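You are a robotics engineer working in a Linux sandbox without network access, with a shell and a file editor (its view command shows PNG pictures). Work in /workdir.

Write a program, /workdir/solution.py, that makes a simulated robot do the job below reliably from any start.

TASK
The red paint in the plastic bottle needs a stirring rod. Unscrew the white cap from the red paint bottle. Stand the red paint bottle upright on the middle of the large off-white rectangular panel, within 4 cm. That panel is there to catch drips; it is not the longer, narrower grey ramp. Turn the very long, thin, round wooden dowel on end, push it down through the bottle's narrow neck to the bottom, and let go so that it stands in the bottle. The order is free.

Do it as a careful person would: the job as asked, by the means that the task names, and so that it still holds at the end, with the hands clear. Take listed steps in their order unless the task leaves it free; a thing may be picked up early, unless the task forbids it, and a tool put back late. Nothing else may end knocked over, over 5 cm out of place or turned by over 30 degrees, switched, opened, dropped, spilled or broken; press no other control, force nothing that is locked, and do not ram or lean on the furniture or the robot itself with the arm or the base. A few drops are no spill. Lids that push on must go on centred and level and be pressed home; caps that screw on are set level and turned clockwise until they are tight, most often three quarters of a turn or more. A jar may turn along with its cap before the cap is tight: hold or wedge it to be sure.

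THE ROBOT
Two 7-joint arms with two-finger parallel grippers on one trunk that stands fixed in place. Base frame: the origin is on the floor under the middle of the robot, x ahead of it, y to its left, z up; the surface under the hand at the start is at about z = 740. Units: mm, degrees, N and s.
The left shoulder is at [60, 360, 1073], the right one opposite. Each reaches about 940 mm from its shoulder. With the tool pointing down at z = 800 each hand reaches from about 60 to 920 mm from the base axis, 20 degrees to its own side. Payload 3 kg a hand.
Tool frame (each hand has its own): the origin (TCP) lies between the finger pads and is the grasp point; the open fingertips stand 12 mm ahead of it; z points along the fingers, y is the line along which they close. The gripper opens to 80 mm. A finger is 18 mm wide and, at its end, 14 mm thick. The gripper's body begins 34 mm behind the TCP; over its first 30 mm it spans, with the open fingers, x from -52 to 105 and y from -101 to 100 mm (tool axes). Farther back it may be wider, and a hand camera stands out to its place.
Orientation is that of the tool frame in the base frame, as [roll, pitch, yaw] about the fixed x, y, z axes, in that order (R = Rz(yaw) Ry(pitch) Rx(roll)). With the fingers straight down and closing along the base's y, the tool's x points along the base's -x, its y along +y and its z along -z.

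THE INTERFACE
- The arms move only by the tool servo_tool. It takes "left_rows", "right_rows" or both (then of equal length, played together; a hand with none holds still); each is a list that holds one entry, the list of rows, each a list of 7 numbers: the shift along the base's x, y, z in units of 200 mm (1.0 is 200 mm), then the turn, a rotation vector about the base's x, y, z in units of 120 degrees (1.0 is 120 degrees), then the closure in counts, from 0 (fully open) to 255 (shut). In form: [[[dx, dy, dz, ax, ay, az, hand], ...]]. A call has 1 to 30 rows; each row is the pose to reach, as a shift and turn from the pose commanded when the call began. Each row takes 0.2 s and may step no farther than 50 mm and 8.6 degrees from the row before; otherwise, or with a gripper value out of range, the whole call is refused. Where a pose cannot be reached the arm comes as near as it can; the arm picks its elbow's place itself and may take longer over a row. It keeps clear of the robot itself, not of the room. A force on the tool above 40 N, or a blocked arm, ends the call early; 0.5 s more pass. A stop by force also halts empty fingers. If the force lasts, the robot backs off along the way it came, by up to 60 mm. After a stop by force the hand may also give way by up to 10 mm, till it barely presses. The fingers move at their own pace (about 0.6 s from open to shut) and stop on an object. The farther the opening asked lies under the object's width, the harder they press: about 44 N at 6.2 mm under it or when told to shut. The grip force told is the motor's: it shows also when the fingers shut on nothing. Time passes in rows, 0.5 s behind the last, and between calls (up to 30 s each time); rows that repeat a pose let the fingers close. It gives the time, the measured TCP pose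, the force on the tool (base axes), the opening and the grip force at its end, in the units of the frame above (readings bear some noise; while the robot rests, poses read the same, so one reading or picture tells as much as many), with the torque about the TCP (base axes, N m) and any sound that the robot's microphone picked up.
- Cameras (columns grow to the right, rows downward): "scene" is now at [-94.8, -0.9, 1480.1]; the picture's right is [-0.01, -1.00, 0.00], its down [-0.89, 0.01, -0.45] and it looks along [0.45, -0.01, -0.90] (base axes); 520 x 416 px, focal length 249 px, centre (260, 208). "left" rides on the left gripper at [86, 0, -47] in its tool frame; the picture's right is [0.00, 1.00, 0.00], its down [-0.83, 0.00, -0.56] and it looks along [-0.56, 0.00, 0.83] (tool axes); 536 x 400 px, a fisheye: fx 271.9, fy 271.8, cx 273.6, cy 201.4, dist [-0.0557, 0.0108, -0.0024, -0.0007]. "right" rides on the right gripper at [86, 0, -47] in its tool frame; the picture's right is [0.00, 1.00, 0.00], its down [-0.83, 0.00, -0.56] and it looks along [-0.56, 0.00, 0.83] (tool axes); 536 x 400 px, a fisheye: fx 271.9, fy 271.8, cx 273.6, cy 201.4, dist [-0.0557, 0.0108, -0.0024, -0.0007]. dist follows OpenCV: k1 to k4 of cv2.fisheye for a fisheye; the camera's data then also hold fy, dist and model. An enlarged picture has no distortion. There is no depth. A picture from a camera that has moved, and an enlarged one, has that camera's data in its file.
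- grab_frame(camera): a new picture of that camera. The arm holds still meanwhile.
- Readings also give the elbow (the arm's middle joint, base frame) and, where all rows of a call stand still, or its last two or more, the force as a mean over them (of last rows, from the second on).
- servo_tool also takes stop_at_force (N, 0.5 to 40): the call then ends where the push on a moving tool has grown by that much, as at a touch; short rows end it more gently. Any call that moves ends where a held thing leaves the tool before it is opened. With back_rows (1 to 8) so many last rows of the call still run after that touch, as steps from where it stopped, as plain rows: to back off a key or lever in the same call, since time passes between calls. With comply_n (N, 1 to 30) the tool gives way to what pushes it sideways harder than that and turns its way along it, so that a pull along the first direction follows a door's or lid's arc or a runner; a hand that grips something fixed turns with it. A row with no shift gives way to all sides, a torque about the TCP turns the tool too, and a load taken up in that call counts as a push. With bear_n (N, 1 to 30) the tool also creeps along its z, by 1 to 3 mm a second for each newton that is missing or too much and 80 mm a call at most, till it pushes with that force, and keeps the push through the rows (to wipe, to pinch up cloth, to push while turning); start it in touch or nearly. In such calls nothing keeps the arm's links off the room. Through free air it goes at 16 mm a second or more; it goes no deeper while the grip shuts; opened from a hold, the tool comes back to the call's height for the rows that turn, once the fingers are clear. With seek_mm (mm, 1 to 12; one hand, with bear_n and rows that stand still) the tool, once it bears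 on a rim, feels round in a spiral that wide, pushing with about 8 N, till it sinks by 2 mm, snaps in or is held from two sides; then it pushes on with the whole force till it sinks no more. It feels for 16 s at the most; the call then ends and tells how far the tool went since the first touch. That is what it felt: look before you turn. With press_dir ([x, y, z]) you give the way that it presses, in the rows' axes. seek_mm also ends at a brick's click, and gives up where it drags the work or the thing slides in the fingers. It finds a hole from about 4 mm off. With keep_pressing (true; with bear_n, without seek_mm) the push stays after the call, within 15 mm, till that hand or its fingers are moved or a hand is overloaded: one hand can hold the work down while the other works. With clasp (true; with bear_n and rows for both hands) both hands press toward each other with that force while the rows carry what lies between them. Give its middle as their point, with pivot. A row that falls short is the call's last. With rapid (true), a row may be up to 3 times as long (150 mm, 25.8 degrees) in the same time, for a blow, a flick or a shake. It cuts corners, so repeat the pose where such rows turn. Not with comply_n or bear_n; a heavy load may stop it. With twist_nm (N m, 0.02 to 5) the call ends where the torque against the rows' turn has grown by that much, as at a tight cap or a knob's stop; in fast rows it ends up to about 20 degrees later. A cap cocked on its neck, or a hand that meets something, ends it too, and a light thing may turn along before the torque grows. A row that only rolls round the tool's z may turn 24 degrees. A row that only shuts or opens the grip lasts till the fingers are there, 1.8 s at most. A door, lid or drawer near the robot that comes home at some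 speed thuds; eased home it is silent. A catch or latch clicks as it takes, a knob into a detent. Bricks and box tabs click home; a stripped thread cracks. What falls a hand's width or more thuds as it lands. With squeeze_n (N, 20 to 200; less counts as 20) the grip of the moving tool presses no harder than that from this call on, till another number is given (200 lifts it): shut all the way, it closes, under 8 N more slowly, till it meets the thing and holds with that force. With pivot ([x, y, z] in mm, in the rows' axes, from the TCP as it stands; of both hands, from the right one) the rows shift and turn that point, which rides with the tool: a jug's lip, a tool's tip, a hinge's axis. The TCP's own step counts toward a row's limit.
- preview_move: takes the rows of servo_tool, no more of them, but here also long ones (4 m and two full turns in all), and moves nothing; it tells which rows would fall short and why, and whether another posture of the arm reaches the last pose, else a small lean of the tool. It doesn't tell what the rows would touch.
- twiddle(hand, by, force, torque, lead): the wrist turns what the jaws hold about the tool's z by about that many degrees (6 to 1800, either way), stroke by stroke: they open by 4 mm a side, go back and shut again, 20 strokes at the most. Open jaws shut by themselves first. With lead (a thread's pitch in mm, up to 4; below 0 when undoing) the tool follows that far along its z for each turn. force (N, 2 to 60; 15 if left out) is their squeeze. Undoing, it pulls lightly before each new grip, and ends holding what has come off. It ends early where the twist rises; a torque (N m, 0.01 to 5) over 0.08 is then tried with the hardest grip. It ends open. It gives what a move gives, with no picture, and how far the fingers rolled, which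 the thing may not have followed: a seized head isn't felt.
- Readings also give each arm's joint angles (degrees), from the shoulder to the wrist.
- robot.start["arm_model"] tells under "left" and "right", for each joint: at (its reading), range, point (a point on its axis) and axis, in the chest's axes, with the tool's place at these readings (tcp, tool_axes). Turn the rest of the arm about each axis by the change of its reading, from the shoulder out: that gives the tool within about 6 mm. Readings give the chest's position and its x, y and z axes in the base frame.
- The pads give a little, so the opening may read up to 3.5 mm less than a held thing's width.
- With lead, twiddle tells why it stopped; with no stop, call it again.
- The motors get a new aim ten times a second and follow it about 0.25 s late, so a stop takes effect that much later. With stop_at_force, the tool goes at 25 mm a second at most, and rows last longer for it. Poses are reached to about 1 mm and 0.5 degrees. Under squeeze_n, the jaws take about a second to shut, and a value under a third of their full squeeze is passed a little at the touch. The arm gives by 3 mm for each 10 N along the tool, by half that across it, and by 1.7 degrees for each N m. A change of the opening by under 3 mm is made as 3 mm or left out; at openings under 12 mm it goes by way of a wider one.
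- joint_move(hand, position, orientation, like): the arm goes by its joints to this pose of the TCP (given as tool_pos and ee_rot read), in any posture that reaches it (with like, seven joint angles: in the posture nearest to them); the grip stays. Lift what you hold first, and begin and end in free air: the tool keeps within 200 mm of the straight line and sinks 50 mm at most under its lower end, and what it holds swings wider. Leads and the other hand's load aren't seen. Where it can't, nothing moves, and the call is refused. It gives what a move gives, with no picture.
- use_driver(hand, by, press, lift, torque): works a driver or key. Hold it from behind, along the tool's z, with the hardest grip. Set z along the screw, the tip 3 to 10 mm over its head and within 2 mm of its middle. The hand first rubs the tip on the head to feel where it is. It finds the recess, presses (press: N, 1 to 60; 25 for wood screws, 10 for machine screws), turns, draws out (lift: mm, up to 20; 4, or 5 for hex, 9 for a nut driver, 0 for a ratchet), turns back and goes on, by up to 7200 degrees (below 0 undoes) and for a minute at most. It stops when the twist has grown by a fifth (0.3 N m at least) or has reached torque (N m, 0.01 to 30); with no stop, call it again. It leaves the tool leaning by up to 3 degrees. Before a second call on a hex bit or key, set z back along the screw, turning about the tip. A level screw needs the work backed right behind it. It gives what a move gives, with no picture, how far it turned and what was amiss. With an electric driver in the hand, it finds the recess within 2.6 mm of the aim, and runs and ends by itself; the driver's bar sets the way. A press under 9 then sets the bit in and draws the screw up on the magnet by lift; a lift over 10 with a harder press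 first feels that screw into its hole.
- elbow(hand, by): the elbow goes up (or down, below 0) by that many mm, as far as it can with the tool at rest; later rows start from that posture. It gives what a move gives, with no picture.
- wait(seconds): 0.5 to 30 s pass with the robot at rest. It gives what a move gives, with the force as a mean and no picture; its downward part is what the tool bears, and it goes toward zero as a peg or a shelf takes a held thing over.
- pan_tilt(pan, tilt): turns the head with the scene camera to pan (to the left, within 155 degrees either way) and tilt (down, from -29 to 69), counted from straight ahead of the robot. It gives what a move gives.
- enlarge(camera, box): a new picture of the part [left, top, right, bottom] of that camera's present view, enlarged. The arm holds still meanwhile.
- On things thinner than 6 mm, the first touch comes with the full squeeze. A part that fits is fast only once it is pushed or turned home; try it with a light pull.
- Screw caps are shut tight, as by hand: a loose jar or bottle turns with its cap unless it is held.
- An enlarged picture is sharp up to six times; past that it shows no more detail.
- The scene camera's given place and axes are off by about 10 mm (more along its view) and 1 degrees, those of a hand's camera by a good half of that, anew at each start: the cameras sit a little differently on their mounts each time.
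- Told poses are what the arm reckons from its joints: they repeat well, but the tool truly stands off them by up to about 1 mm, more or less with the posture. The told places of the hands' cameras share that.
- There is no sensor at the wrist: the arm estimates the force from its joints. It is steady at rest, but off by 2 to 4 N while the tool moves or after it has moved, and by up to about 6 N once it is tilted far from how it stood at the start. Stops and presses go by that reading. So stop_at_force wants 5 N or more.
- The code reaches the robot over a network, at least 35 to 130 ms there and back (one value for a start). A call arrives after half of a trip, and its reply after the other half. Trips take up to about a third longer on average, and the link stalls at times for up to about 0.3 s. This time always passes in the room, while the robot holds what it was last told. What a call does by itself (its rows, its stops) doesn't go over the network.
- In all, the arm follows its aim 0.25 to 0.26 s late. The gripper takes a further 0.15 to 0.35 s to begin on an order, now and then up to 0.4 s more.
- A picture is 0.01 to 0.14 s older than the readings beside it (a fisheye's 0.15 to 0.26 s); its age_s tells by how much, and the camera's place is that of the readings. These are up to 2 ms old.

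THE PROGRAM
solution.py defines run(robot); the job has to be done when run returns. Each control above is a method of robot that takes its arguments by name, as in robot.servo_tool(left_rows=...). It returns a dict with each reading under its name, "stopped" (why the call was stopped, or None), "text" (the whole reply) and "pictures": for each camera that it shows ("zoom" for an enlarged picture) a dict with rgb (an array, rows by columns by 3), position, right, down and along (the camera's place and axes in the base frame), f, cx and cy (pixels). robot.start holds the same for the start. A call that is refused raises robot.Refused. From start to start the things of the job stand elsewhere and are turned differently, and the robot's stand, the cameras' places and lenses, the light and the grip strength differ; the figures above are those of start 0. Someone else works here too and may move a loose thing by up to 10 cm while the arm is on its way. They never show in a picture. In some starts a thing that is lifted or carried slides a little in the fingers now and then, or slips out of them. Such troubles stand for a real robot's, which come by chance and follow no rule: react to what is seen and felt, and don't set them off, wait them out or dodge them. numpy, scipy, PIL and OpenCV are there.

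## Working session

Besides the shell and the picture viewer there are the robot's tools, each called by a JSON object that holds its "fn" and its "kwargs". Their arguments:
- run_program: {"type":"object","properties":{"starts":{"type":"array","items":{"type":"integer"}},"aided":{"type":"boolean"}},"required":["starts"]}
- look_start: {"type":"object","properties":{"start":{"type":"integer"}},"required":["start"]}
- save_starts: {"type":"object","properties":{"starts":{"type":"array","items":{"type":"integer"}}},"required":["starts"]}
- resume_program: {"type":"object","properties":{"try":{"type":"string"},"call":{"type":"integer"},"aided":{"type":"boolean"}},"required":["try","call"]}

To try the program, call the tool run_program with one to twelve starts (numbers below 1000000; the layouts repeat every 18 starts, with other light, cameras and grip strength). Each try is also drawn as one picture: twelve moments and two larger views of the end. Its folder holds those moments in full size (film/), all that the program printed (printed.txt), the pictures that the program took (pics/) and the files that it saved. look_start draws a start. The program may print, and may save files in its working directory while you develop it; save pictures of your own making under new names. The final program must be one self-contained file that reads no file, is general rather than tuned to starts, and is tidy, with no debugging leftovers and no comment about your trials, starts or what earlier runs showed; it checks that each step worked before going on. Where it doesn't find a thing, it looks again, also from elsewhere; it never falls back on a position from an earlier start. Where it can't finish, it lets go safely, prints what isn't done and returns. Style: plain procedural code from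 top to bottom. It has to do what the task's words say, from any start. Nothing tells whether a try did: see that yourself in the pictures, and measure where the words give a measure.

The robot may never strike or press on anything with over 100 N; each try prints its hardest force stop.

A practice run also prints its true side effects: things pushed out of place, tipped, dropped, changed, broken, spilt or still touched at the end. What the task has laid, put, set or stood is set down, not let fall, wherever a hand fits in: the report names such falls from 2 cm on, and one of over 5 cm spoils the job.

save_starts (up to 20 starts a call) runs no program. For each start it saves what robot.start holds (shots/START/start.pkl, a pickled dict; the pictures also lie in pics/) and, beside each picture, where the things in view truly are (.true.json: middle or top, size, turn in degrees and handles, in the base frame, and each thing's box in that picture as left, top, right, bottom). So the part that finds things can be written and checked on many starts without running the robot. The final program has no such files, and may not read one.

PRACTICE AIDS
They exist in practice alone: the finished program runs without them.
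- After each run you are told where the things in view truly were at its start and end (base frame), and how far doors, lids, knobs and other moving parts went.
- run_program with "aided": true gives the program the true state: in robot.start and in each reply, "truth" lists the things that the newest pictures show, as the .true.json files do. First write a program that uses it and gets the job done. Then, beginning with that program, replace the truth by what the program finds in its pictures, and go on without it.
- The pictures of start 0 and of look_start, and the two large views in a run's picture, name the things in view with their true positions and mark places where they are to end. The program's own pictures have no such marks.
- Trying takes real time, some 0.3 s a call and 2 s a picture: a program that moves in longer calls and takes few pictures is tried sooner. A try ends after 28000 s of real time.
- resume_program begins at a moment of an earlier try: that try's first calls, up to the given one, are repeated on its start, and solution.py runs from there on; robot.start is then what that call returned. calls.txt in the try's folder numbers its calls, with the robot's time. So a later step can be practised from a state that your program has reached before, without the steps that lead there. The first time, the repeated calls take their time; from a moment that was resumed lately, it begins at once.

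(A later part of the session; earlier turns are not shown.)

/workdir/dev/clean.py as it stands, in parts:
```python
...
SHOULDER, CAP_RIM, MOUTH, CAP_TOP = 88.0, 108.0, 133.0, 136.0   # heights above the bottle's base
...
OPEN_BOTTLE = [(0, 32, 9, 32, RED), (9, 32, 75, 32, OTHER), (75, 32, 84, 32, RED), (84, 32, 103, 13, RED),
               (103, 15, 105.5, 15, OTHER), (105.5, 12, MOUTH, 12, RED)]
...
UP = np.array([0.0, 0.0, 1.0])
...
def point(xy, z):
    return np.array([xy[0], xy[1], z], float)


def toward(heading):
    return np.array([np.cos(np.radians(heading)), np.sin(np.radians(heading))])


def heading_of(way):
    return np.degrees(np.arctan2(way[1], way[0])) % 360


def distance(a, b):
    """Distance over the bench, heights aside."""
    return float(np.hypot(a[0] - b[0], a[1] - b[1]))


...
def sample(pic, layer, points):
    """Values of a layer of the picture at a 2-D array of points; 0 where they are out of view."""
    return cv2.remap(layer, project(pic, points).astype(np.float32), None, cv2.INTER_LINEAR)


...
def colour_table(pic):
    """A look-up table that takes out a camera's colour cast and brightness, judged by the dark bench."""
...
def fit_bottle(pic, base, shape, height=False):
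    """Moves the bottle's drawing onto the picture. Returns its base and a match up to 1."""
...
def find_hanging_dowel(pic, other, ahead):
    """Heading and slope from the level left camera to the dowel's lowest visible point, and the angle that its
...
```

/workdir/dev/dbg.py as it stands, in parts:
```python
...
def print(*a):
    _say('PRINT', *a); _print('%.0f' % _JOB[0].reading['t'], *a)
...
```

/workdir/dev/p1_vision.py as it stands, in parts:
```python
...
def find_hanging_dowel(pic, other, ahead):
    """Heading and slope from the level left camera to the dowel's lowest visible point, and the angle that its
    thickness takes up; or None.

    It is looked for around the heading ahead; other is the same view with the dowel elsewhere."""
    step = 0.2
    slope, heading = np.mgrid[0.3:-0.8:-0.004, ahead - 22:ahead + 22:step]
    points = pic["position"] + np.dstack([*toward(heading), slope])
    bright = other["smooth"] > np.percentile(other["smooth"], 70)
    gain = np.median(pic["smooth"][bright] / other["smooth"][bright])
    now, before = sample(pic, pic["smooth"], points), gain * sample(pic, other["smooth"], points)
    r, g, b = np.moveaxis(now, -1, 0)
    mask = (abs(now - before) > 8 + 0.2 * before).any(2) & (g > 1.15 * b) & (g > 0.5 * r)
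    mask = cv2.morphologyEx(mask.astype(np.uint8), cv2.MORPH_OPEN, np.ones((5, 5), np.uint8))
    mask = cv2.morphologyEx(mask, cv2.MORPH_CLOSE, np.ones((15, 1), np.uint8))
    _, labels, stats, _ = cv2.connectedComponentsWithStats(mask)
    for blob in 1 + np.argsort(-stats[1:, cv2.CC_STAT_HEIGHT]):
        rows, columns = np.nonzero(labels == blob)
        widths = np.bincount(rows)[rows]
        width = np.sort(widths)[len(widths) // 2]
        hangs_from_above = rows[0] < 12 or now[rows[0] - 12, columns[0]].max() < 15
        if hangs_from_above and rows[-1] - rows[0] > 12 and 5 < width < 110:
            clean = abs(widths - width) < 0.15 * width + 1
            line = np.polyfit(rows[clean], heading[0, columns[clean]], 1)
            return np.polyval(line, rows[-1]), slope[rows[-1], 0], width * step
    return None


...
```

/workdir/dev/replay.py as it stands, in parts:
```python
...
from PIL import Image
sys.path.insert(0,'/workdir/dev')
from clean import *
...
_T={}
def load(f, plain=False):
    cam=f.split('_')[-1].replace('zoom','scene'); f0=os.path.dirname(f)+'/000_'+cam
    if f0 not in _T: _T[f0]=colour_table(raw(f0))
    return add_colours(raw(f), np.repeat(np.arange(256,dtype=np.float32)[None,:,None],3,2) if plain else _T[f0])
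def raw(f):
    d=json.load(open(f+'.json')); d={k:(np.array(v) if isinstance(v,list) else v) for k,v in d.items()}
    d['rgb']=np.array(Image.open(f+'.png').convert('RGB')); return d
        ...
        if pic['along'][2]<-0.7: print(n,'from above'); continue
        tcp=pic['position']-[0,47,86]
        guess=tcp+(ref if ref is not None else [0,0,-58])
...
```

View /tmp/s.png

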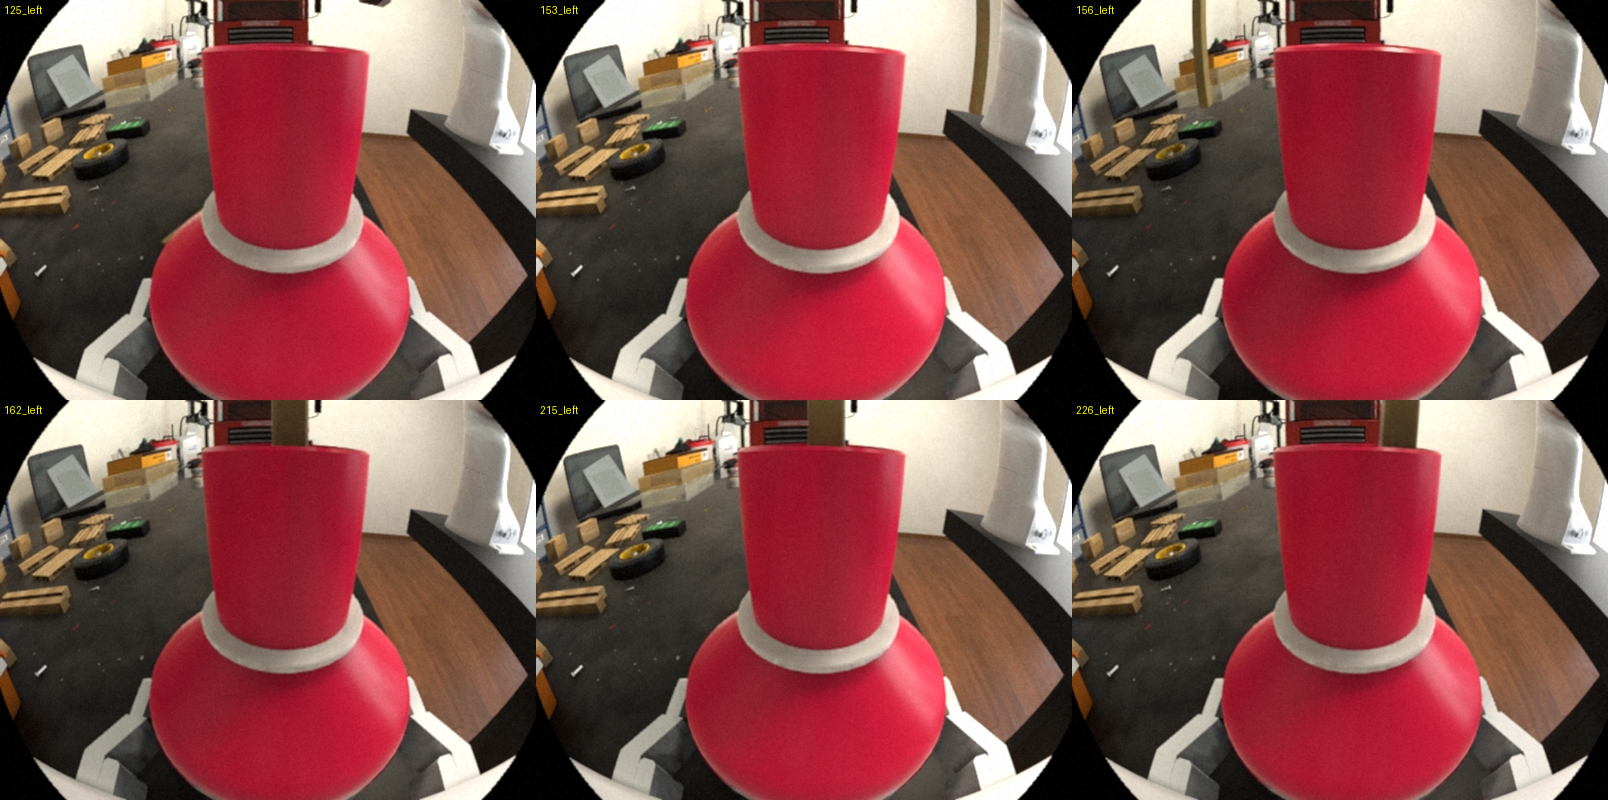

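```bash
cd /workdir && cat > /tmp/r895.py <<'EOF'
import sys
sys.path.insert(0,'/workdir/dev')
from replay import *
run='runs/089_start895/pics/'
def check(a,b):
    pic,other=load(run+a),load(run+b)
    eye=pic['position']
    tcp=eye-[0,47,86]
    base,m=fit_bottle(pic,tcp+[0,0,-58],OPEN_BOTTLE,height=True)
    away=distance(eye,base)
    ahead=heading_of(base-eye)
    s=find_hanging_dowel(pic,other,ahead)
    print(a,b,'base',base,'m',m,'away',away,s)
    if s:
        low=eye+away*point(toward(s[0]),s[1])
        print('  low-mouth',low-base-MOUTH*UP,'thick',away*np.radians(s[2]))
    step=0.2
    slope, heading = np.mgrid[0.3:-0.8:-0.004, ahead - 22:ahead + 22:step]
    points = pic["position"] + np.dstack([*toward(heading), slope])
    bright = other["smooth"] > np.percentile(other["smooth"], 70)
    gain = np.median(pic["smooth"][bright] / other["smooth"][bright])
    now, before = sample(pic, pic["smooth"], points), gain * sample(pic, other["smooth"], points)
    r, g, b = np.moveaxis(now, -1, 0)
    m1=(abs(now - before) > 8 + 0.2 * before).any(2); m2=(g > 1.15 * b) & (g > 0.5 * r)
    mask=m1&m2
    mask = cv2.morphologyEx(mask.astype(np.uint8), cv2.MORPH_OPEN, np.ones((5, 5), np.uint8))
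    mask = cv2.morphologyEx(mask, cv2.MORPH_CLOSE, np.ones((15, 1), np.uint8))
    g3=lambda m: np.repeat((m*255).astype(np.uint8)[...,None],3,2)
    return np.hstack([np.clip(now*1.6,0,255).astype(np.uint8),np.clip(before*1.6,0,255).astype(np.uint8),g3(m1),g3(m2),g3(mask)])[:170]
ims=[check('162_left','156_left'),check('215_left','209_left'),check('226_left','209_left')]
Image.fromarray(np.vstack(ims)).resize((1650,765)).save('/tmp/s2.png')
EOF
python /tmp/r895.py; cat dev/build.sh; ls dev
```

```text
162_left 156_left base [486.2  45.9 748.5] m 0.9456021475980272 away 41.242380277131225 (np.float64(266.3195908991259), np.float64(-0.008000000000000007), np.float64(6.4))
  low-mouth [-0.9  0.   0.6] thick 4.606818094051272
215_left 209_left base [486.5  45.7 748.4] m 0.9473679819267163 away 41.40210739656357 (np.float64(266.6610046538345), np.float64(-0.008000000000000007), np.float64(7.2))
  low-mouth [-0.9  0.   0.6] thick 5.2027422576071904
226_left 209_left base [486.1  45.6 748.5] m 0.9421206990943134 away 41.41191853653467 (np.float64(259.5920667437215), np.float64(-0.008000000000000007), np.float64(7.4))
  low-mouth [-5.7  0.6  0.6] thick 5.348530027423493
#!/bin/bash
cd /workdir/dev; cat p0_head.py p1_vision.py p2_motion.py p3_job.py > clean.py
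if [ "$1" = clean ]; then cp clean.py ../solution.py; elif [ "$1" = faults ]; then cat clean.py dbg.py faults.py > ../solution.py; else cat clean.py dbg.py > ../solution.py; fi
python3 -m pyflakes clean.py 2>/dev/null; python3 -c "import ast;ast.parse(open('/workdir/solution.py').read())"; wc -l clean.py
build.sh
clean.py
dbg.py
e1.py
e2.py
elb.py
exp_base.py
exp_cap.py
exp_deep.py
exp_miss.py
exp_pinch.py
exp_touch.py
faults.py
faults_lean.py
final_v1.py
final_v10.py
final_v11.py
final_v12.py
final_v13.py
final_v2.py
final_v3.py
final_v4.py
final_v6.py
final_v7.py
final_v8.py
final_v9.py
kin.py
lib0.py
margins.py
mont.py
moved.py
p0_head.py
p1_vision.py
p2_motion.py
p3_job.py
rank.py
replay.py
score.py
sheet.py
shots.pkl
show.py
slides.py
st1.py
sum.py
t1.py
t10.py
t11.py
t12.py
t13.py
t14.py
t15.pkl
t15.py
t16.py
t17.py
t18.py
t19.py
t2.py
t20.py
t3.py
t4.py
t5.py
t6.py
t7.py
t8.py
t8b.py
t9.py
v1
```

View /tmp/s2.png

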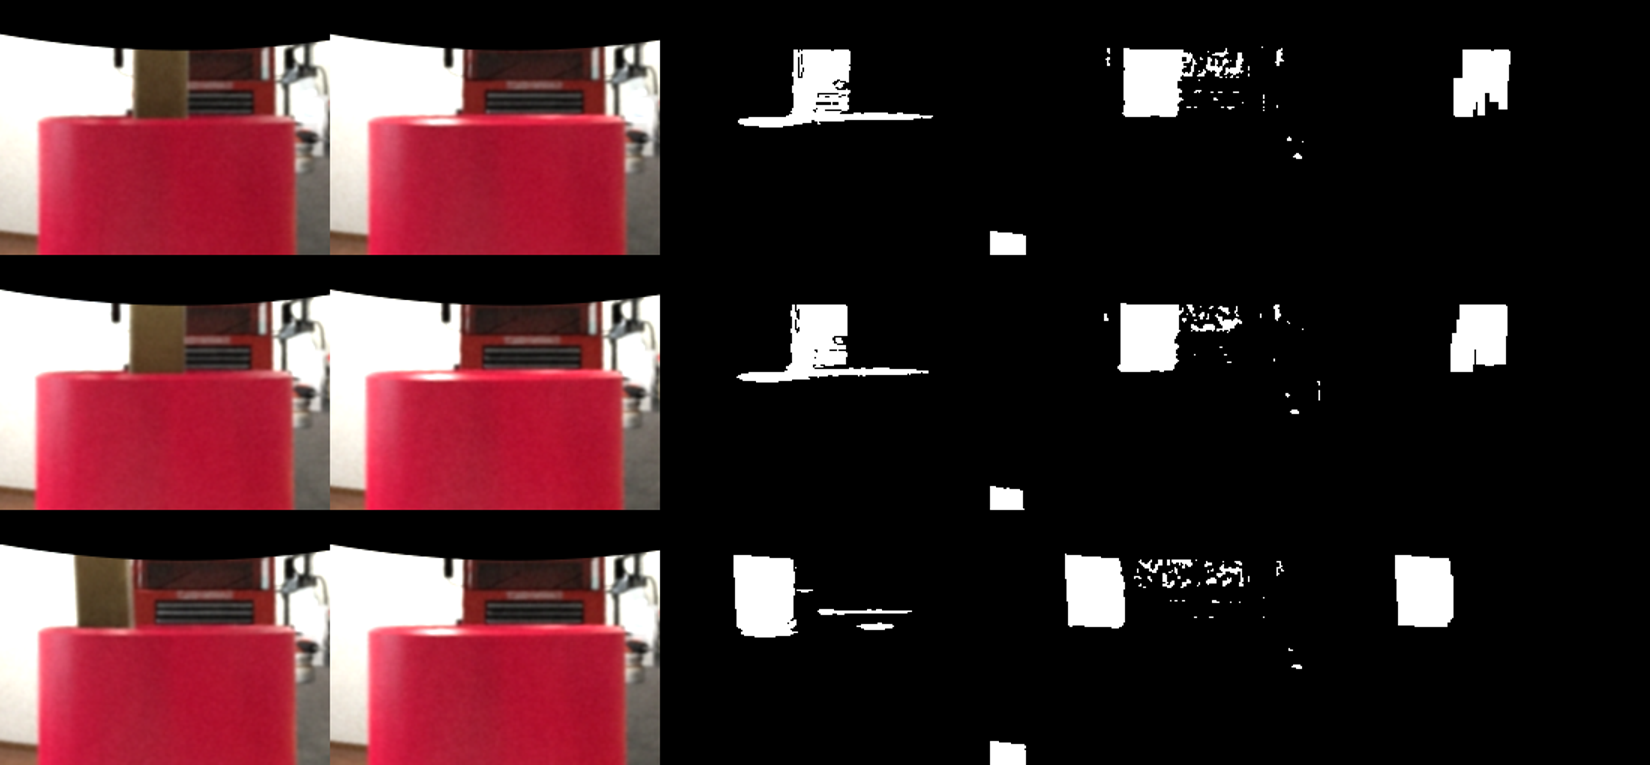

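```bash
cd /workdir && ls runs | tail -45 | tr '\n' ' '; echo; sed -n 145,170p runs/089_start895/calls.txt | cut -c1-200; cat dev/exp_miss.py
```

```text
083_start874 083_start875 083_start876 083_start877 083_start878 083_start879 084_start871 085_start871 086_start879 087_start10030 087_start10042 087_start10075 087_start10077 087_start10080 087_start10087 087_start10102 087_start10103 087_start10120 087_start505 087_start837 087_start879 088_start880 088_start881 088_start882 088_start883 088_start884 088_start885 088_start886 088_start887 088_start888 088_start889 088_start890 088_start891 089_start892 089_start893 089_start894 089_start895 089_start896 089_start897 089_start898 089_start899 089_start900 089_start901 089_start902 089_start903 
145 248.4 s servo_tool
146 249.9 s servo_tool
147 251.1 s servo_tool
148 253.7 s servo_tool
149 253.8 s grab_frame
150 255.5 s servo_tool
151 257.4 s servo_tool
152 260.6 s servo_tool
153 260.7 s grab_frame
154 262.3 s servo_tool
155 265.6 s servo_tool
156 267.2 s servo_tool
157 267.3 s grab_frame
158 269.8 s servo_tool
159 269.9 s grab_frame
160 271.1 s servo_tool
161 271.9 s servo_tool
162 273.7 s servo_tool
163 275.0 s servo_tool
164 275.1 s grab_frame
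165 276.5 s servo_tool
166 278.4 s servo_tool
167 280.6 s servo_tool
168 284.4 s servo_tool
169 288.3 s servo_tool
170 292.1 s servo_tool

ERR = [np.zeros(3), np.array([0, -17., 0]), np.array([0, -24., 0]), np.array([17., 0, 0]), np.array([0, 17., 0]), np.zeros(3)][::-1]
def run(robot):
    job = resume_job(robot); job.bottle = np.array([501.1, 39.3, 740]); job.panel = (np.array([464., 434]), 70); job.cap = np.array([475., -70])
    job.dowel = job.dowel_home = [np.array([430., -393]), np.array([570., -150])]
    arm = job.arms["right"]; arm.closure = int(round(255 * (1 - 30 / 80)))
    global move, measure_tip, find_hanging_dowel, pick_dowel
    m, t, f, p = move, measure_tip, find_hanging_dowel, pick_dowel
    def move(*a, **k):
        try: return m(*a, **k)
        finally:
            hits = [l[:100] for l in job.reading["text"].split("\n") if "leant" in l or "hardest" in l or "heard" in l]
            if hits: print(hits)
            if k.get("guard") == 10: print("  entered", job.reading["right_tool_pos"], job.reading["stopped"])
    def measure_tip(job, tip): r = t(job, tip); print("tip", tip, r.round(1)); return r
    def find_hanging_dowel(pic, *a):
        r = f(pic, *a); print("  sight", r and np.round(r, 2), r and round(np.radians(r[2]) * distance(pic["position"], job.bottle), 2)); return r
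    print(neck_shows(job), job.arms["left"].camera_error)
    def pick_dowel(job):
        global pick_dowel
        pick_dowel = p
        grasp(job, "right", DOWEL_RADIUS, 752, "dowel"); place = arm.position[:2]
        move(job, "right", point(place, 780), speed=8); go_on_with_dowel(job, point(place, 930), arm.heading, 90)
        return 190.5
    print(attempt(job, stand_dowel, ("right",), 6))
```

```bash
cd /workdir && cat > dev/t21.py <<'EOF'
import sys, pickle
sys.path.insert(0,'/workdir/dev')
from replay import *
from multiprocessing import Pool
def masks(pic, other, ahead):
    step=0.2
    slope, heading = np.mgrid[0.3:-0.8:-0.004, ahead - 22:ahead + 22:step]
    points = pic["position"] + np.dstack([*toward(heading), slope])
    bright = other["smooth"] > np.percentile(other["smooth"], 70)
    gain = np.median(pic["smooth"][bright] / other["smooth"][bright])
    return sample(pic, pic["smooth"], points), gain * sample(pic, other["smooth"], points)
def one(run):
    calls=[l.split() for l in open(f'{run}/calls.txt') if l[0].isdigit()]
    files=sorted(glob.glob(f'{run}/pics/*_left.png'))
    level=[]
    for f in files:
        d=json.load(open(f[:-4]+'.json'))
        if d['along'][2]>-0.7: level.append((int(os.path.basename(f)[:3]),f[:-4],np.array(d['position'])))
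    out=[]
    # measure_tip: three pictures at n, n+2, n+5 with a still camera
    ns=[l[0] for l in level]
    for i,(n,f,p) in enumerate(level):
        if i+3<len(level) and ns[i+1]==n+2 and ns[i+2]==n+5 and np.linalg.norm(level[i+2][2]-p)<1:
            other=load(level[i+2][1])
            eye=other['position']; tcp=eye-[0,47,86]
            base,m=fit_bottle(other,tcp+[0,0,-58],OPEN_BOTTLE,height=True)
            for k in (3,4):
                if i+k<len(level) and np.linalg.norm(level[i+k][2]-p)<3:
                    pic=load(level[i+k][1])
                    ahead=heading_of(base-pic['position'])
                    now,before=masks(pic,other,ahead)
                    out.append(dict(run=run,n=ns[i+k],dn=ns[i+k]-ns[i+2],eye=pic['position'],base=base,ahead=ahead,now=now.astype(np.float16),before=before.astype(np.float16)))
    return out
if __name__=='__main__':
    runs=[r for r in sorted(glob.glob('runs/*_start*')) if int(os.path.basename(r)[:3])>=55]
    with Pool(4) as p: res=sum(p.map(one,runs),[])
    print(len(runs),len(res))
    pickle.dump(res,open('/tmp/neck.pkl','wb'))
EOF
nproc; time python dev/t21.py
```

```text
2multiprocessing.pool.RemoteTraceback: 
"""
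Traceback (most recent call last):
  File "/workdir/dev/t21.py", line 24, in one
    other=load(level[i+2][1])
  File "/workdir/dev/replay.py", line 10, in load
    if f0 not in _T: _T[f0]=colour_table(raw(f0))
                                         ~~~^^^^
  File "/workdir/dev/replay.py", line 13, in raw
    d=json.load(open(f+'.json')); d={k:(np.array(v) if isinstance(v,list) else v) for k,v in d.items()}
                ~~~~^^^^^^^^^^^
FileNotFoundError: [Errno 2] No such file or directory: 'runs/082_start846/pics/000_left.json'
"""

The above exception was the direct cause of the following exception:

Traceback (most recent call last):
  File "/workdir/dev/t21.py", line 36, in <module>
    with Pool(4) as p: res=sum(p.map(one,runs),[])
                               ~~~~~^^^^^^^^^^
FileNotFoundError: [Errno 2] No such file or directory: 'runs/082_start846/pics/000_left.json'

real	0m14.112s
user	0m26.288s
sys	0m0.435s
```

```bash
cd /workdir && python - <<'EOF'
s=open('dev/replay.py').read()
s=s.replace("    if f0 not in _T: _T[f0]=colour_table(raw(f0))","""    if not os.path.exists(f0+'.json'):
        start=os.path.dirname(os.path.dirname(f)).split('_')[-1]
        f0=sorted(glob.glob('/workdir/runs/*_%s/pics/000_%s.json'%(start,cam)))[0][:-5]
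    if f0 not in _T: _T[f0]=colour_table(raw(f0))""")
open('dev/replay.py','w').write(s)
EOF
sed -i 's/Pool(4)/Pool(2)/' dev/t21.py; time python dev/t21.py
cat > dev/t22.py <<'EOF'
import sys, pickle
sys.path.insert(0,'/workdir/dev')
from replay import *
res=pickle.load(open('/tmp/neck.pkl','rb'))
def judge(e, variant):
    now,before=e['now'].astype(np.float32),e['before'].astype(np.float32); ahead=e['ahead']; step=.2
    slope, heading = np.mgrid[0.3:-0.8:-0.004, ahead - 22:ahead + 22:step]
    r, g, b = np.moveaxis(now, -1, 0)
    mask = (abs(now - before) > 8 + 0.2 * before).any(2) & (g > 1.15 * b) & (g > 0.5 * r)
    mask = cv2.morphologyEx(mask.astype(np.uint8), cv2.MORPH_OPEN, np.ones((5, 5), np.uint8))
    mask = cv2.morphologyEx(mask, cv2.MORPH_CLOSE, np.ones((15, 1), np.uint8))
    _, labels, stats, _ = cv2.connectedComponentsWithStats(mask)
    for blob in 1 + np.argsort(-stats[1:, cv2.CC_STAT_HEIGHT]):
        rows, columns = np.nonzero(labels == blob)
        widths = np.bincount(rows)[rows]
        width = np.sort(widths)[len(widths) // 2]
        hangs_from_above = rows[0] < 12 or now[rows[0] - 12, columns[0]].max() < 15
        if hangs_from_above and rows[-1] - rows[0] > 12 and 5 < width < 110:
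            clean = abs(widths - width) < 0.15 * width + 1
            line = np.polyfit(rows[clean], heading[0, columns[clean]], 1)
            away=distance(e['eye'],e['base'])
            low=e['eye']+away*point(toward(np.polyval(line, rows[-1])),slope[rows[-1],0])
            k=away*np.radians(step)
            return distance(low,e['base']),low[2]-e['base'][2]-MOUTH,k*width,k*np.percentile(widths,80),k*np.percentile(widths,90),k*widths.max()
if __name__=='__main__':
    rows=[]
    for e in res:
        j=judge(e,0); rows.append((e['run'][5:],e['n'],e['dn'],j))
    print('none:',[(r[0],r[1],r[2]) for r in rows if r[3] is None])
    for name,sel in (('in hand',lambda r:r[2]<=8),('released',lambda r:r[2]>8)):
        good=[r for r in rows if r[3] and sel(r)]
        a=np.array([r[3] for r in good]); print(name,len(a))
        np.set_printoptions(precision=2)
        print(np.percentile(a,[0,2,10,50,90,98,100],axis=0))
        for r in sorted(good,key=lambda r:r[3][2])[:10]: print('  ',r[0],r[1],r[2],np.array(r[3]))
EOF
python dev/t22.py
```

```text
150 69
none: [('064_start813', 157, 27), ('079_start837', 152, 16), ('079_start846', 204, 15), ('083_start879', 150, 16), ('083_start879', 153, 19), ('086_start879', 204, 23), ('086_start879', 255, 22), ('086_start879', 305, 22), ('086_start879', 354, 21), ('089_start895', 179, 23)]
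in hand 15
[[  0.02 -21.01   3.69   3.85   4.01   4.02]
 [  0.08 -18.04   3.74   3.89   4.01   4.06]
 [  0.28  -7.96   3.91   4.     4.07   4.23]
 [  0.92  -2.36   5.5    5.66   5.68   5.68]
 [  3.14   2.24   5.75   5.88   5.95   6.03]
 [ 12.12   3.67   7.88   8.04   8.06   8.2 ]
 [ 15.42   3.7    8.7    8.86   8.86   9.03]]
   086_start879 239 6 [2.43 3.7  3.69 3.85 4.01 4.17]
   086_start879 187 6 [1.58 3.61 3.86 4.02 4.02 4.02]
   086_start879 289 6 [ 15.42 -10.4    3.99   3.99   4.15   4.31]
   089_start895 162 6 [1.07 0.2  4.46 5.18 5.32 5.32]
   089_start895 215 6 [0.92 0.18 5.18 5.18 5.32 5.32]
   087_start10075 151 6 [ 1.36 -2.46  5.39  5.53  5.53  5.67]
   087_start879 155 6 [ 0.37 -3.97  5.44  5.6   5.6   5.6 ]
   089_start901 148 6 [ 0.41 -2.36  5.5   5.68  5.68  5.68]
   087_start10042 156 6 [ 0.22 -3.13  5.64  5.84  5.98  5.98]
   086_start879 387 5 [ 1.49 -4.29  5.64  5.8   5.8   5.96]
released 44
[[ 0.   -7.19  1.94  1.94  1.94  1.94]
 [ 0.03 -6.94  2.11  2.22  2.22  2.22]
 [ 0.42 -4.09  4.84  5.02  5.02  5.09]
 [ 1.22 -2.56  6.15  6.24  6.44  6.54]
 [ 5.49  0.3   6.62  6.8   6.84  6.95]
 [ 5.89 20.33  6.74  6.85  7.02  7.02]
 [ 6.07 20.69  6.86  6.86  7.04  7.04]]
   064_start813 182 52 [ 3.44 13.49  1.94  1.94  1.94  1.94]
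   079_start846 228 39 [ 1.28 20.69  2.14  2.33  2.33  2.33]
   079_start837 176 40 [ 2.46 20.28  2.26  2.26  2.26  2.26]
   074_start830 125 17 [ 0.04 -1.21  4.76  5.09  5.09  5.09]
   086_start879 398 16 [ 0.48 -4.1   4.83  4.99  4.99  5.15]
   075_start845 149 16 [ 0.58 -3.74  4.85  4.99  4.99  4.99]
   083_start875 181 16 [0.88 0.31 4.93 5.08 5.08 5.08]
   055_start806 159 16 [ 1.07 -2.55  5.    5.26  5.39  5.39]
   087_start10103 203 17 [ 0.45 -0.33  5.02  5.19  5.19  5.19]
   075_start840 161 16 [ 0.49 -2.15  5.12  5.3   5.48  5.66]
real	0m16.576s
user	0m30.844s
sys	0m0.271s
```

```bash
cd /workdir && ls runs/088_start880/pics | grep png$ | tr '\n' ' '; echo; python - <<'EOF'
import json,glob,os
for f in sorted(glob.glob('runs/088_start880/pics/*_left.json'))[:30]:
    d=json.load(open(f)); print(os.path.basename(f),d['position'],d['along'])
EOF
```

```text
000_left.png 000_right.png 000_scene.png 002_left.png 004_right.png 008_right.png 010_right.png 013_right.png 015_right.png 019_right.png 022_right.png 025_right.png 036_right.png 041_right.png 047_right.png 092_right.png 095_left.png 100_right.png 106_right.png 108_right.png 112_right.png 121_left.png 124_left.png 127_left.png 133_left.png 145_left.png 147_left.png 149_left.png 152_left.png 154_left.png 156_left.png 158_left.png 160_left.png 163_left.png 165_left.png 167_left.png 169_left.png 171_left.png 173_zoom.png 184_left.png 
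000_left.json [490.1, 388.9, 1234.4] [0.5624, 0.0004, -0.8269]
002_left.json [304.2, 401.3, 1211.4] [0.5635, 0.0005, -0.8261]
095_left.json [477.0, 86.1, 882.9] [-0.0001, -0.8253, -0.5647]
121_left.json [477.0, 86.0, 882.9] [0.0002, -0.8251, -0.5649]
124_left.json [477.0, 86.0, 882.9] [0.0001, -0.8252, -0.5648]
127_left.json [477.1, 85.9, 882.9] [0.0002, -0.8252, -0.5648]
133_left.json [477.1, 86.0, 882.9] [0.0, -0.8253, -0.5647]
145_left.json [477.0, 86.1, 882.9] [0.0001, -0.8253, -0.5646]
147_left.json [477.1, 85.7, 899.1] [-0.0002, -0.825, -0.5651]
149_left.json [476.2, 146.2, 899.5] [0.0002, -0.8253, -0.5647]
152_left.json [474.9, 205.8, 899.2] [0.0002, -0.8251, -0.565]
154_left.json [474.5, 266.5, 899.2] [0.0004, -0.8252, -0.5648]
156_left.json [473.5, 304.6, 900.4] [0.0003, -0.8251, -0.565]
158_left.json [473.0, 316.6, 898.8] [0.0001, -0.8251, -0.5649]
160_left.json [472.8, 328.0, 901.2] [0.0001, -0.8254, -0.5647]
163_left.json [473.0, 340.9, 899.0] [0.0005, -0.8251, -0.5649]
165_left.json [472.6, 352.5, 899.9] [-0.0001, -0.8254, -0.5645]
167_left.json [472.2, 364.7, 899.3] [0.0003, -0.8253, -0.5647]
169_left.json [471.7, 424.6, 900.3] [0.0004, -0.8254, -0.5645]
171_left.json [470.9, 429.3, 900.2] [0.0001, -0.8255, -0.5644]
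184_left.json [325.7, 380.1, 1211.1] [0.5655, 0.0078, -0.8247]
```

```bash
cd /workdir && sed -i 's/ns\[i+1\]==n+2 and ns\[i+2\]==n+5 and/ns[i+1]-n in (2,3) and ns[i+2]-ns[i+1] in (3,4,5) and/' dev/t21.py && time python dev/t21.py && python dev/t22.py
```

```text
150 196
none: [('064_start813', 157, 27), ('079_start837', 152, 16), ('079_start846', 160, 15), ('079_start846', 204, 15), ('083_start879', 150, 16), ('083_start879', 153, 19), ('086_start879', 152, 15), ('086_start879', 176, 39), ('086_start879', 204, 23), ('086_start879', 255, 22), ('086_start879', 305, 22), ('086_start879', 354, 21), ('086_start879', 354, 16), ('086_start879', 377, 39), ('087_start10103', 131, 3), ('087_start10103', 134, 6), ('087_start10103', 138, 4), ('087_start10103', 141, 7), ('087_start10103', 141, 3), ('087_start10103', 157, 19), ('089_start895', 179, 23)]
in hand 42
[[  0.   -21.01   3.69   3.85   4.01   4.02]
 [  0.01 -12.31   3.83   3.97   4.02   4.14]
 [  0.1   -3.96   5.18   5.21   5.33   5.33]
 [  0.59  -2.37   5.6    5.7    5.75   5.82]
 [  1.57  -0.27   5.83   6.     6.07   6.24]
 [  5.75   3.62   6.42   6.61   6.75   6.8 ]
 [ 15.42   3.7    8.7    8.86   8.86   9.03]]
   086_start879 239 6 [2.43 3.7  3.69 3.85 4.01 4.17]
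   086_start879 187 6 [1.58 3.61 3.86 4.02 4.02 4.02]
   086_start879 289 6 [ 15.42 -10.4    3.99   3.99   4.15   4.31]
   089_start895 162 6 [1.07 0.2  4.46 5.18 5.32 5.32]
   089_start895 215 6 [0.92 0.18 5.18 5.18 5.32 5.32]
   087_start505 137 6 [ 0.51 -0.94  5.22  5.63  5.63  5.63]
   087_start10087 133 6 [ 0.46 -0.57  5.34  5.84  5.84  5.84]
   087_start10075 151 6 [ 1.36 -2.46  5.39  5.53  5.53  5.67]
   088_start886 136 6 [ 1.36 -1.24  5.42  5.72  5.87  5.87]
   087_start879 155 6 [ 0.37 -3.97  5.44  5.6   5.6   5.6 ]
released 133
[[ 0.   -7.19  1.44  1.6   1.6   1.6 ]
 [ 0.03 -5.58  2.14  2.22  2.22  2.22]
 [ 0.2  -4.01  4.97  5.09  5.2   5.2 ]
 [ 0.92 -2.26  5.84  6.07  6.23  6.26]
 [ 5.51 -0.31  6.68  6.78  6.9   6.95]
 [ 5.93 17.77  6.83  6.99  7.07  7.14]
 [ 6.31 20.69  6.92  7.13  7.14  7.2 ]]
   086_start879 398 11 [ 1.69 16.37  1.44  1.6   1.6   1.6 ]
   064_start813 182 52 [ 3.44 13.49  1.94  1.94  1.94  1.94]
   079_start846 228 39 [ 1.28 20.69  2.14  2.33  2.33  2.33]
   079_start846 184 39 [ 1.   20.68  2.15  2.15  2.15  2.15]
   079_start837 176 40 [ 2.46 20.28  2.26  2.26  2.26  2.26]
   087_start10030 145 18 [ 0.26 -0.16  4.63  4.77  4.77  4.77]
   079_start808 141 15 [ 0.44 -0.7   4.7   4.98  4.98  4.98]
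   074_start830 125 17 [ 0.04 -1.21  4.76  5.09  5.09  5.09]
   086_start879 398 16 [ 0.48 -4.1   4.83  4.99  4.99  5.15]
   075_start845 149 16 [ 0.58 -3.74  4.85  4.99  4.99  4.99]
real	0m44.795s
user	1m24.032s
sys	0m0.524s
```

```bash
cd /workdir && cat > dev/t23.py <<'EOF'
import sys, pickle
sys.path.insert(0,'/workdir/dev')
from replay import *
from multiprocessing import Pool
def fhd(pic, other, ahead, new):
    step = 0.2
    slope, heading = np.mgrid[0.3:-0.8:-0.004, ahead - 22:ahead + 22:step]
    points = pic["position"] + np.dstack([*toward(heading), slope])
    bright = other["smooth"] > np.percentile(other["smooth"], 70)
    gain = np.median(pic["smooth"][bright] / other["smooth"][bright])
    now, before = sample(pic, pic["smooth"], points), gain * sample(pic, other["smooth"], points)
    r, g, b = np.moveaxis([now, before], -1, 0)
    wood_now, wood_before = (g > 1.15 * b) & (g > 0.5 * r)
    changed=(abs(now - before) > 8 + 0.2 * before).any(2)
    if new==2:
        wood_before=((g > 1.05 * b) & (g > 0.45 * r))[1]
    mask = wood_now & (changed | ~wood_before if new else changed)
    mask = cv2.morphologyEx(mask.astype(np.uint8), cv2.MORPH_OPEN, np.ones((5, 5), np.uint8))
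    mask = cv2.morphologyEx(mask, cv2.MORPH_CLOSE, np.ones((15, 1), np.uint8))
    _, labels, stats, _ = cv2.connectedComponentsWithStats(mask)
    for blob in 1 + np.argsort(-stats[1:, cv2.CC_STAT_HEIGHT]):
        rows, columns = np.nonzero(labels == blob)
        widths = np.bincount(rows)[rows]
        width = np.sort(widths)[len(widths) // 2]
        hangs_from_above = rows[0] < 12 or now[rows[0] - 12, columns[0]].max() < 15
        if hangs_from_above and rows[-1] - rows[0] > 12 and 5 < width < 110:
            clean = abs(widths - width) < 0.15 * width + 1
            line = np.polyfit(rows[clean], heading[0, columns[clean]], 1)
            return np.polyval(line, rows[-1]), slope[rows[-1], 0], width * step, np.percentile(widths,90)*step
    return (np.nan,)*4
def one(run):
    files=sorted(glob.glob(f'{run}/pics/*_left.png'))
    level=[]
    for f in files:
        d=json.load(open(f[:-4]+'.json'))
        if d['along'][2]>-0.7: level.append((int(os.path.basename(f)[:3]),f[:-4],np.array(d['position'])))
    out=[]; ns=[l[0] for l in level]; i=0
    while i<len(level):
        n,f,p=level[i]
        if i+3<len(level) and ns[i+1]-n in (2,3) and ns[i+2]-ns[i+1] in (3,4,5) and np.linalg.norm(level[i+2][2]-p)<1:
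            empty=load(f); a=load(level[i+1][1]); other=load(level[i+2][1])
            eye=other['position']; tcp=eye-[0,47,86]
            base,m=fit_bottle(other,tcp+[0,0,-58],OPEN_BOTTLE,height=True)
            ahead=heading_of(base-eye); away=distance(eye,base)
            for pic,ref,side,k in ((a,other,-31,1),(other,a,31,2)):
                out.append(('tip',run[5:],ns[i+k],0,np.array([fhd(pic,ref,ahead+side,v) for v in range(3)]),away))
            out.append(('empty',run[5:],ns[i+1],0,np.array([fhd(a,other,ahead,v) for v in range(3)]),away))
            for k in (3,4):
                if i+k<len(level) and np.linalg.norm(level[i+k][2]-p)<3:
                    pic=load(level[i+k][1])
                    out.append(('neck',run[5:],ns[i+k],ns[i+k]-ns[i+2],np.array([fhd(pic,other,ahead,v) for v in range(3)]),away))
            i+=2
        i+=1
    return out
if __name__=='__main__':
    runs=[r for r in sorted(glob.glob('runs/*_start*')) if int(os.path.basename(r)[:3])>=55]
    with Pool(2) as p: res=sum(p.map(one,runs),[])
    pickle.dump(res,open('/tmp/neck2.pkl','wb'))
EOF
time python dev/t23.py; cat > dev/t24.py <<'EOF'
import pickle, numpy as np
np.set_printoptions(precision=2,suppress=True,linewidth=200)
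res=pickle.load(open('/tmp/neck2.pkl','rb'))
for kind in ('tip','empty','neck'):
    R=[r for r in res if r[0]==kind]; a=np.array([r[4] for r in R])
    print(kind,len(R),'found',(~np.isnan(a[:,:,0])).sum(0))
    for v in (1,2):
        d=a[:,v]-a[:,0]
        odd=[(r,x) for r,x in zip(R,d) if (np.isnan(r[4][0,0])!=np.isnan(r[4][v,0])) or abs(x[0])>0.4 or abs(x[1])>0.015]
        print(' variant',v,'differs in',len(odd))
        for r,x in odd[:14]: print('   ',r[1],r[2],r[3],r[4][0],r[4][v])
R=[r for r in res if r[0]=='neck' and r[3]<=8 and not np.isnan(r[4][0,0])]
for r in sorted(R,key=lambda r:r[4][0,2]*r[5])[:9]: print(r[1],r[2],(np.radians(r[4][:,2:])*r[5]).ravel())
EOF
python dev/t24.py
```

```text
tip 282 found [278 278 278]
 variant 1 differs in 17
    055_start803 129 0 [236.02  -0.24   3.     3.  ] [236.04  -0.25   3.     3.  ]
    055_start807 133 0 [307.93  -0.19   3.2    3.4 ] [307.84  -0.23   3.4    3.8 ]
    064_start813 130 0 [296.64  -0.24   2.8    3.  ] [296.65  -0.26   2.8    3.6 ]
    074_start825 149 0 [300.83  -0.32   3.     3.2 ] [300.75  -0.34   3.2    3.4 ]
    074_start833 125 0 [234.08  -0.23   3.     3.2 ] [234.07  -0.25   3.2    3.2 ]
    074_start835 127 0 [298.12  -0.31   2.8    3.  ] [298.06  -0.37   3.     3.8 ]
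    075_start837 148 0 [303.2   -0.35   3.2    3.4 ] [303.32  -0.37   3.4    3.6 ]
    075_start841 145 0 [294.3  -0.2   2.8   3. ] [293.88  -0.2    3.     3.4 ]
    075_start844 122 0 [235.24  -0.25   2.8    3.  ] [235.22  -0.26   2.8    3.  ]
    075_start846 145 0 [298.74  -0.29   2.6    3.  ] [299.27  -0.29   2.6    3.4 ]
    079_start813 127 0 [232.11  -0.25   3.     3.  ] [232.01  -0.38   3.2    3.4 ]
    083_start869 145 0 [301.1   -0.26   2.8    2.8 ] [301.53  -0.26   2.8    2.8 ]
    083_start872 132 0 [304.83  -0.3    3.2    3.2 ] [305.38  -0.3    3.2    4.  ]
    087_start10042 147 0 [239.5   -0.26   3.     3.  ] [239.43  -0.28   3.     3.2 ]
 variant 2 differs in 1
    074_start833 125 0 [234.08  -0.23   3.     3.2 ] [234.12  -0.24   3.     3.2 ]
empty 141 found [0 2 0]
 variant 1 differs in 2
    079_start862 133 0 [nan nan nan nan] [266.66   0.09   1.4    2.2 ]
    083_start872 129 0 [nan nan nan nan] [264.13   0.08   3.     3.4 ]
 variant 2 differs in 0
neck 191 found [174 175 174]
 variant 1 differs in 5
    064_start813 182 52 [269.14   0.07   2.6    2.6 ] [268.98   0.05   2.8    3.  ]
    079_start837 176 40 [269.21   0.04   2.2    2.2 ] [269.25   0.02   2.4    3.2 ]
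    086_start879 176 39 [nan nan nan nan] [267.65   0.12   2.     2.2 ]
    086_start879 289 6 [282.08  -0.57   4.8    5.  ] [282.22  -0.8    5.     5.4 ]
    089_start895 162 6 [266.48  -0.01   6.2    7.4 ] [266.93  -0.01   7.4    7.6 ]
 variant 2 differs in 0
086_start879 239 [3.7  4.02 4.02 4.34 3.7  4.18]
086_start879 187 [3.84 4.   4.16 4.32 4.   4.32]
086_start879 289 [3.84 4.   4.   4.32 4.   4.16]
089_start895 162 [4.44 5.3  5.3  5.44 5.15 5.3 ]
089_start895 215 [5.15 5.29 5.29 5.58 5.29 5.29]
087_start505 137 [5.2  5.61 5.48 5.89 5.48 5.61]
087_start10087 133 [5.34 6.01 5.84 6.34 5.84 6.01]
087_start10075 151 [5.36 5.5  5.64 5.91 5.5  5.64]
088_start886 136 [5.39 5.84 5.84 6.14 5.69 5.84]
real	1m0.633s
user	1m53.017s
sys	0m2.532s
```

```bash
cd /workdir && python - <<'EOF'
s=open('dev/p1_vision.py').read()
old="            return np.polyval(line, rows[-1]), slope[rows[-1], 0], width * step\n"
new="            return np.polyval(line, rows[-1]), slope[rows[-1], 0], np.percentile(widths, 90) * step\n"
assert s.count(old)==1
s=s.replace(old,new)
old='''and the angle that its
    thickness takes up; or None.'''
new='''and the angle that its
    thickness takes up where it shows best; or None.'''
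assert s.count(old)==1
s=s.replace(old,new)
open('dev/p1_vision.py','w').write(s)
EOF
dev/build.sh clean && cp solution.py dev/final_v14.py && diff dev/final_v13.py solution.py; awk 'length>120' solution.py | wc -l
python /tmp/r895.py
```

```text
1109 clean.py
317c317
<     thickness takes up; or None.
---
>     thickness takes up where it shows best; or None.
339c339
<             return np.polyval(line, rows[-1]), slope[rows[-1], 0], width * step
---
>             return np.polyval(line, rows[-1]), slope[rows[-1], 0], np.percentile(widths, 90) * step
0
162_left 156_left base [486.2  45.9 748.5] m 0.9456021475980272 away 41.242380277131225 (np.float64(266.3195908991259), np.float64(-0.008000000000000007), np.float64(7.2))
  low-mouth [-0.9  0.   0.6] thick 5.182670355807682
215_left 209_left base [486.5  45.7 748.4] m 0.9473679819267163 away 41.40210739656357 (np.float64(266.6610046538345), np.float64(-0.008000000000000007), np.float64(7.4))
  low-mouth [-0.9  0.   0.6] thick 5.3472628758740575
226_left 209_left base [486.1  45.6 748.5] m 0.9421206990943134 away 41.41191853653467 (np.float64(259.5920667437215), np.float64(-0.008000000000000007), np.float64(7.6000000000000005))
  low-mouth [-5.7  0.6  0.6] thick 5.4930848930295335
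```

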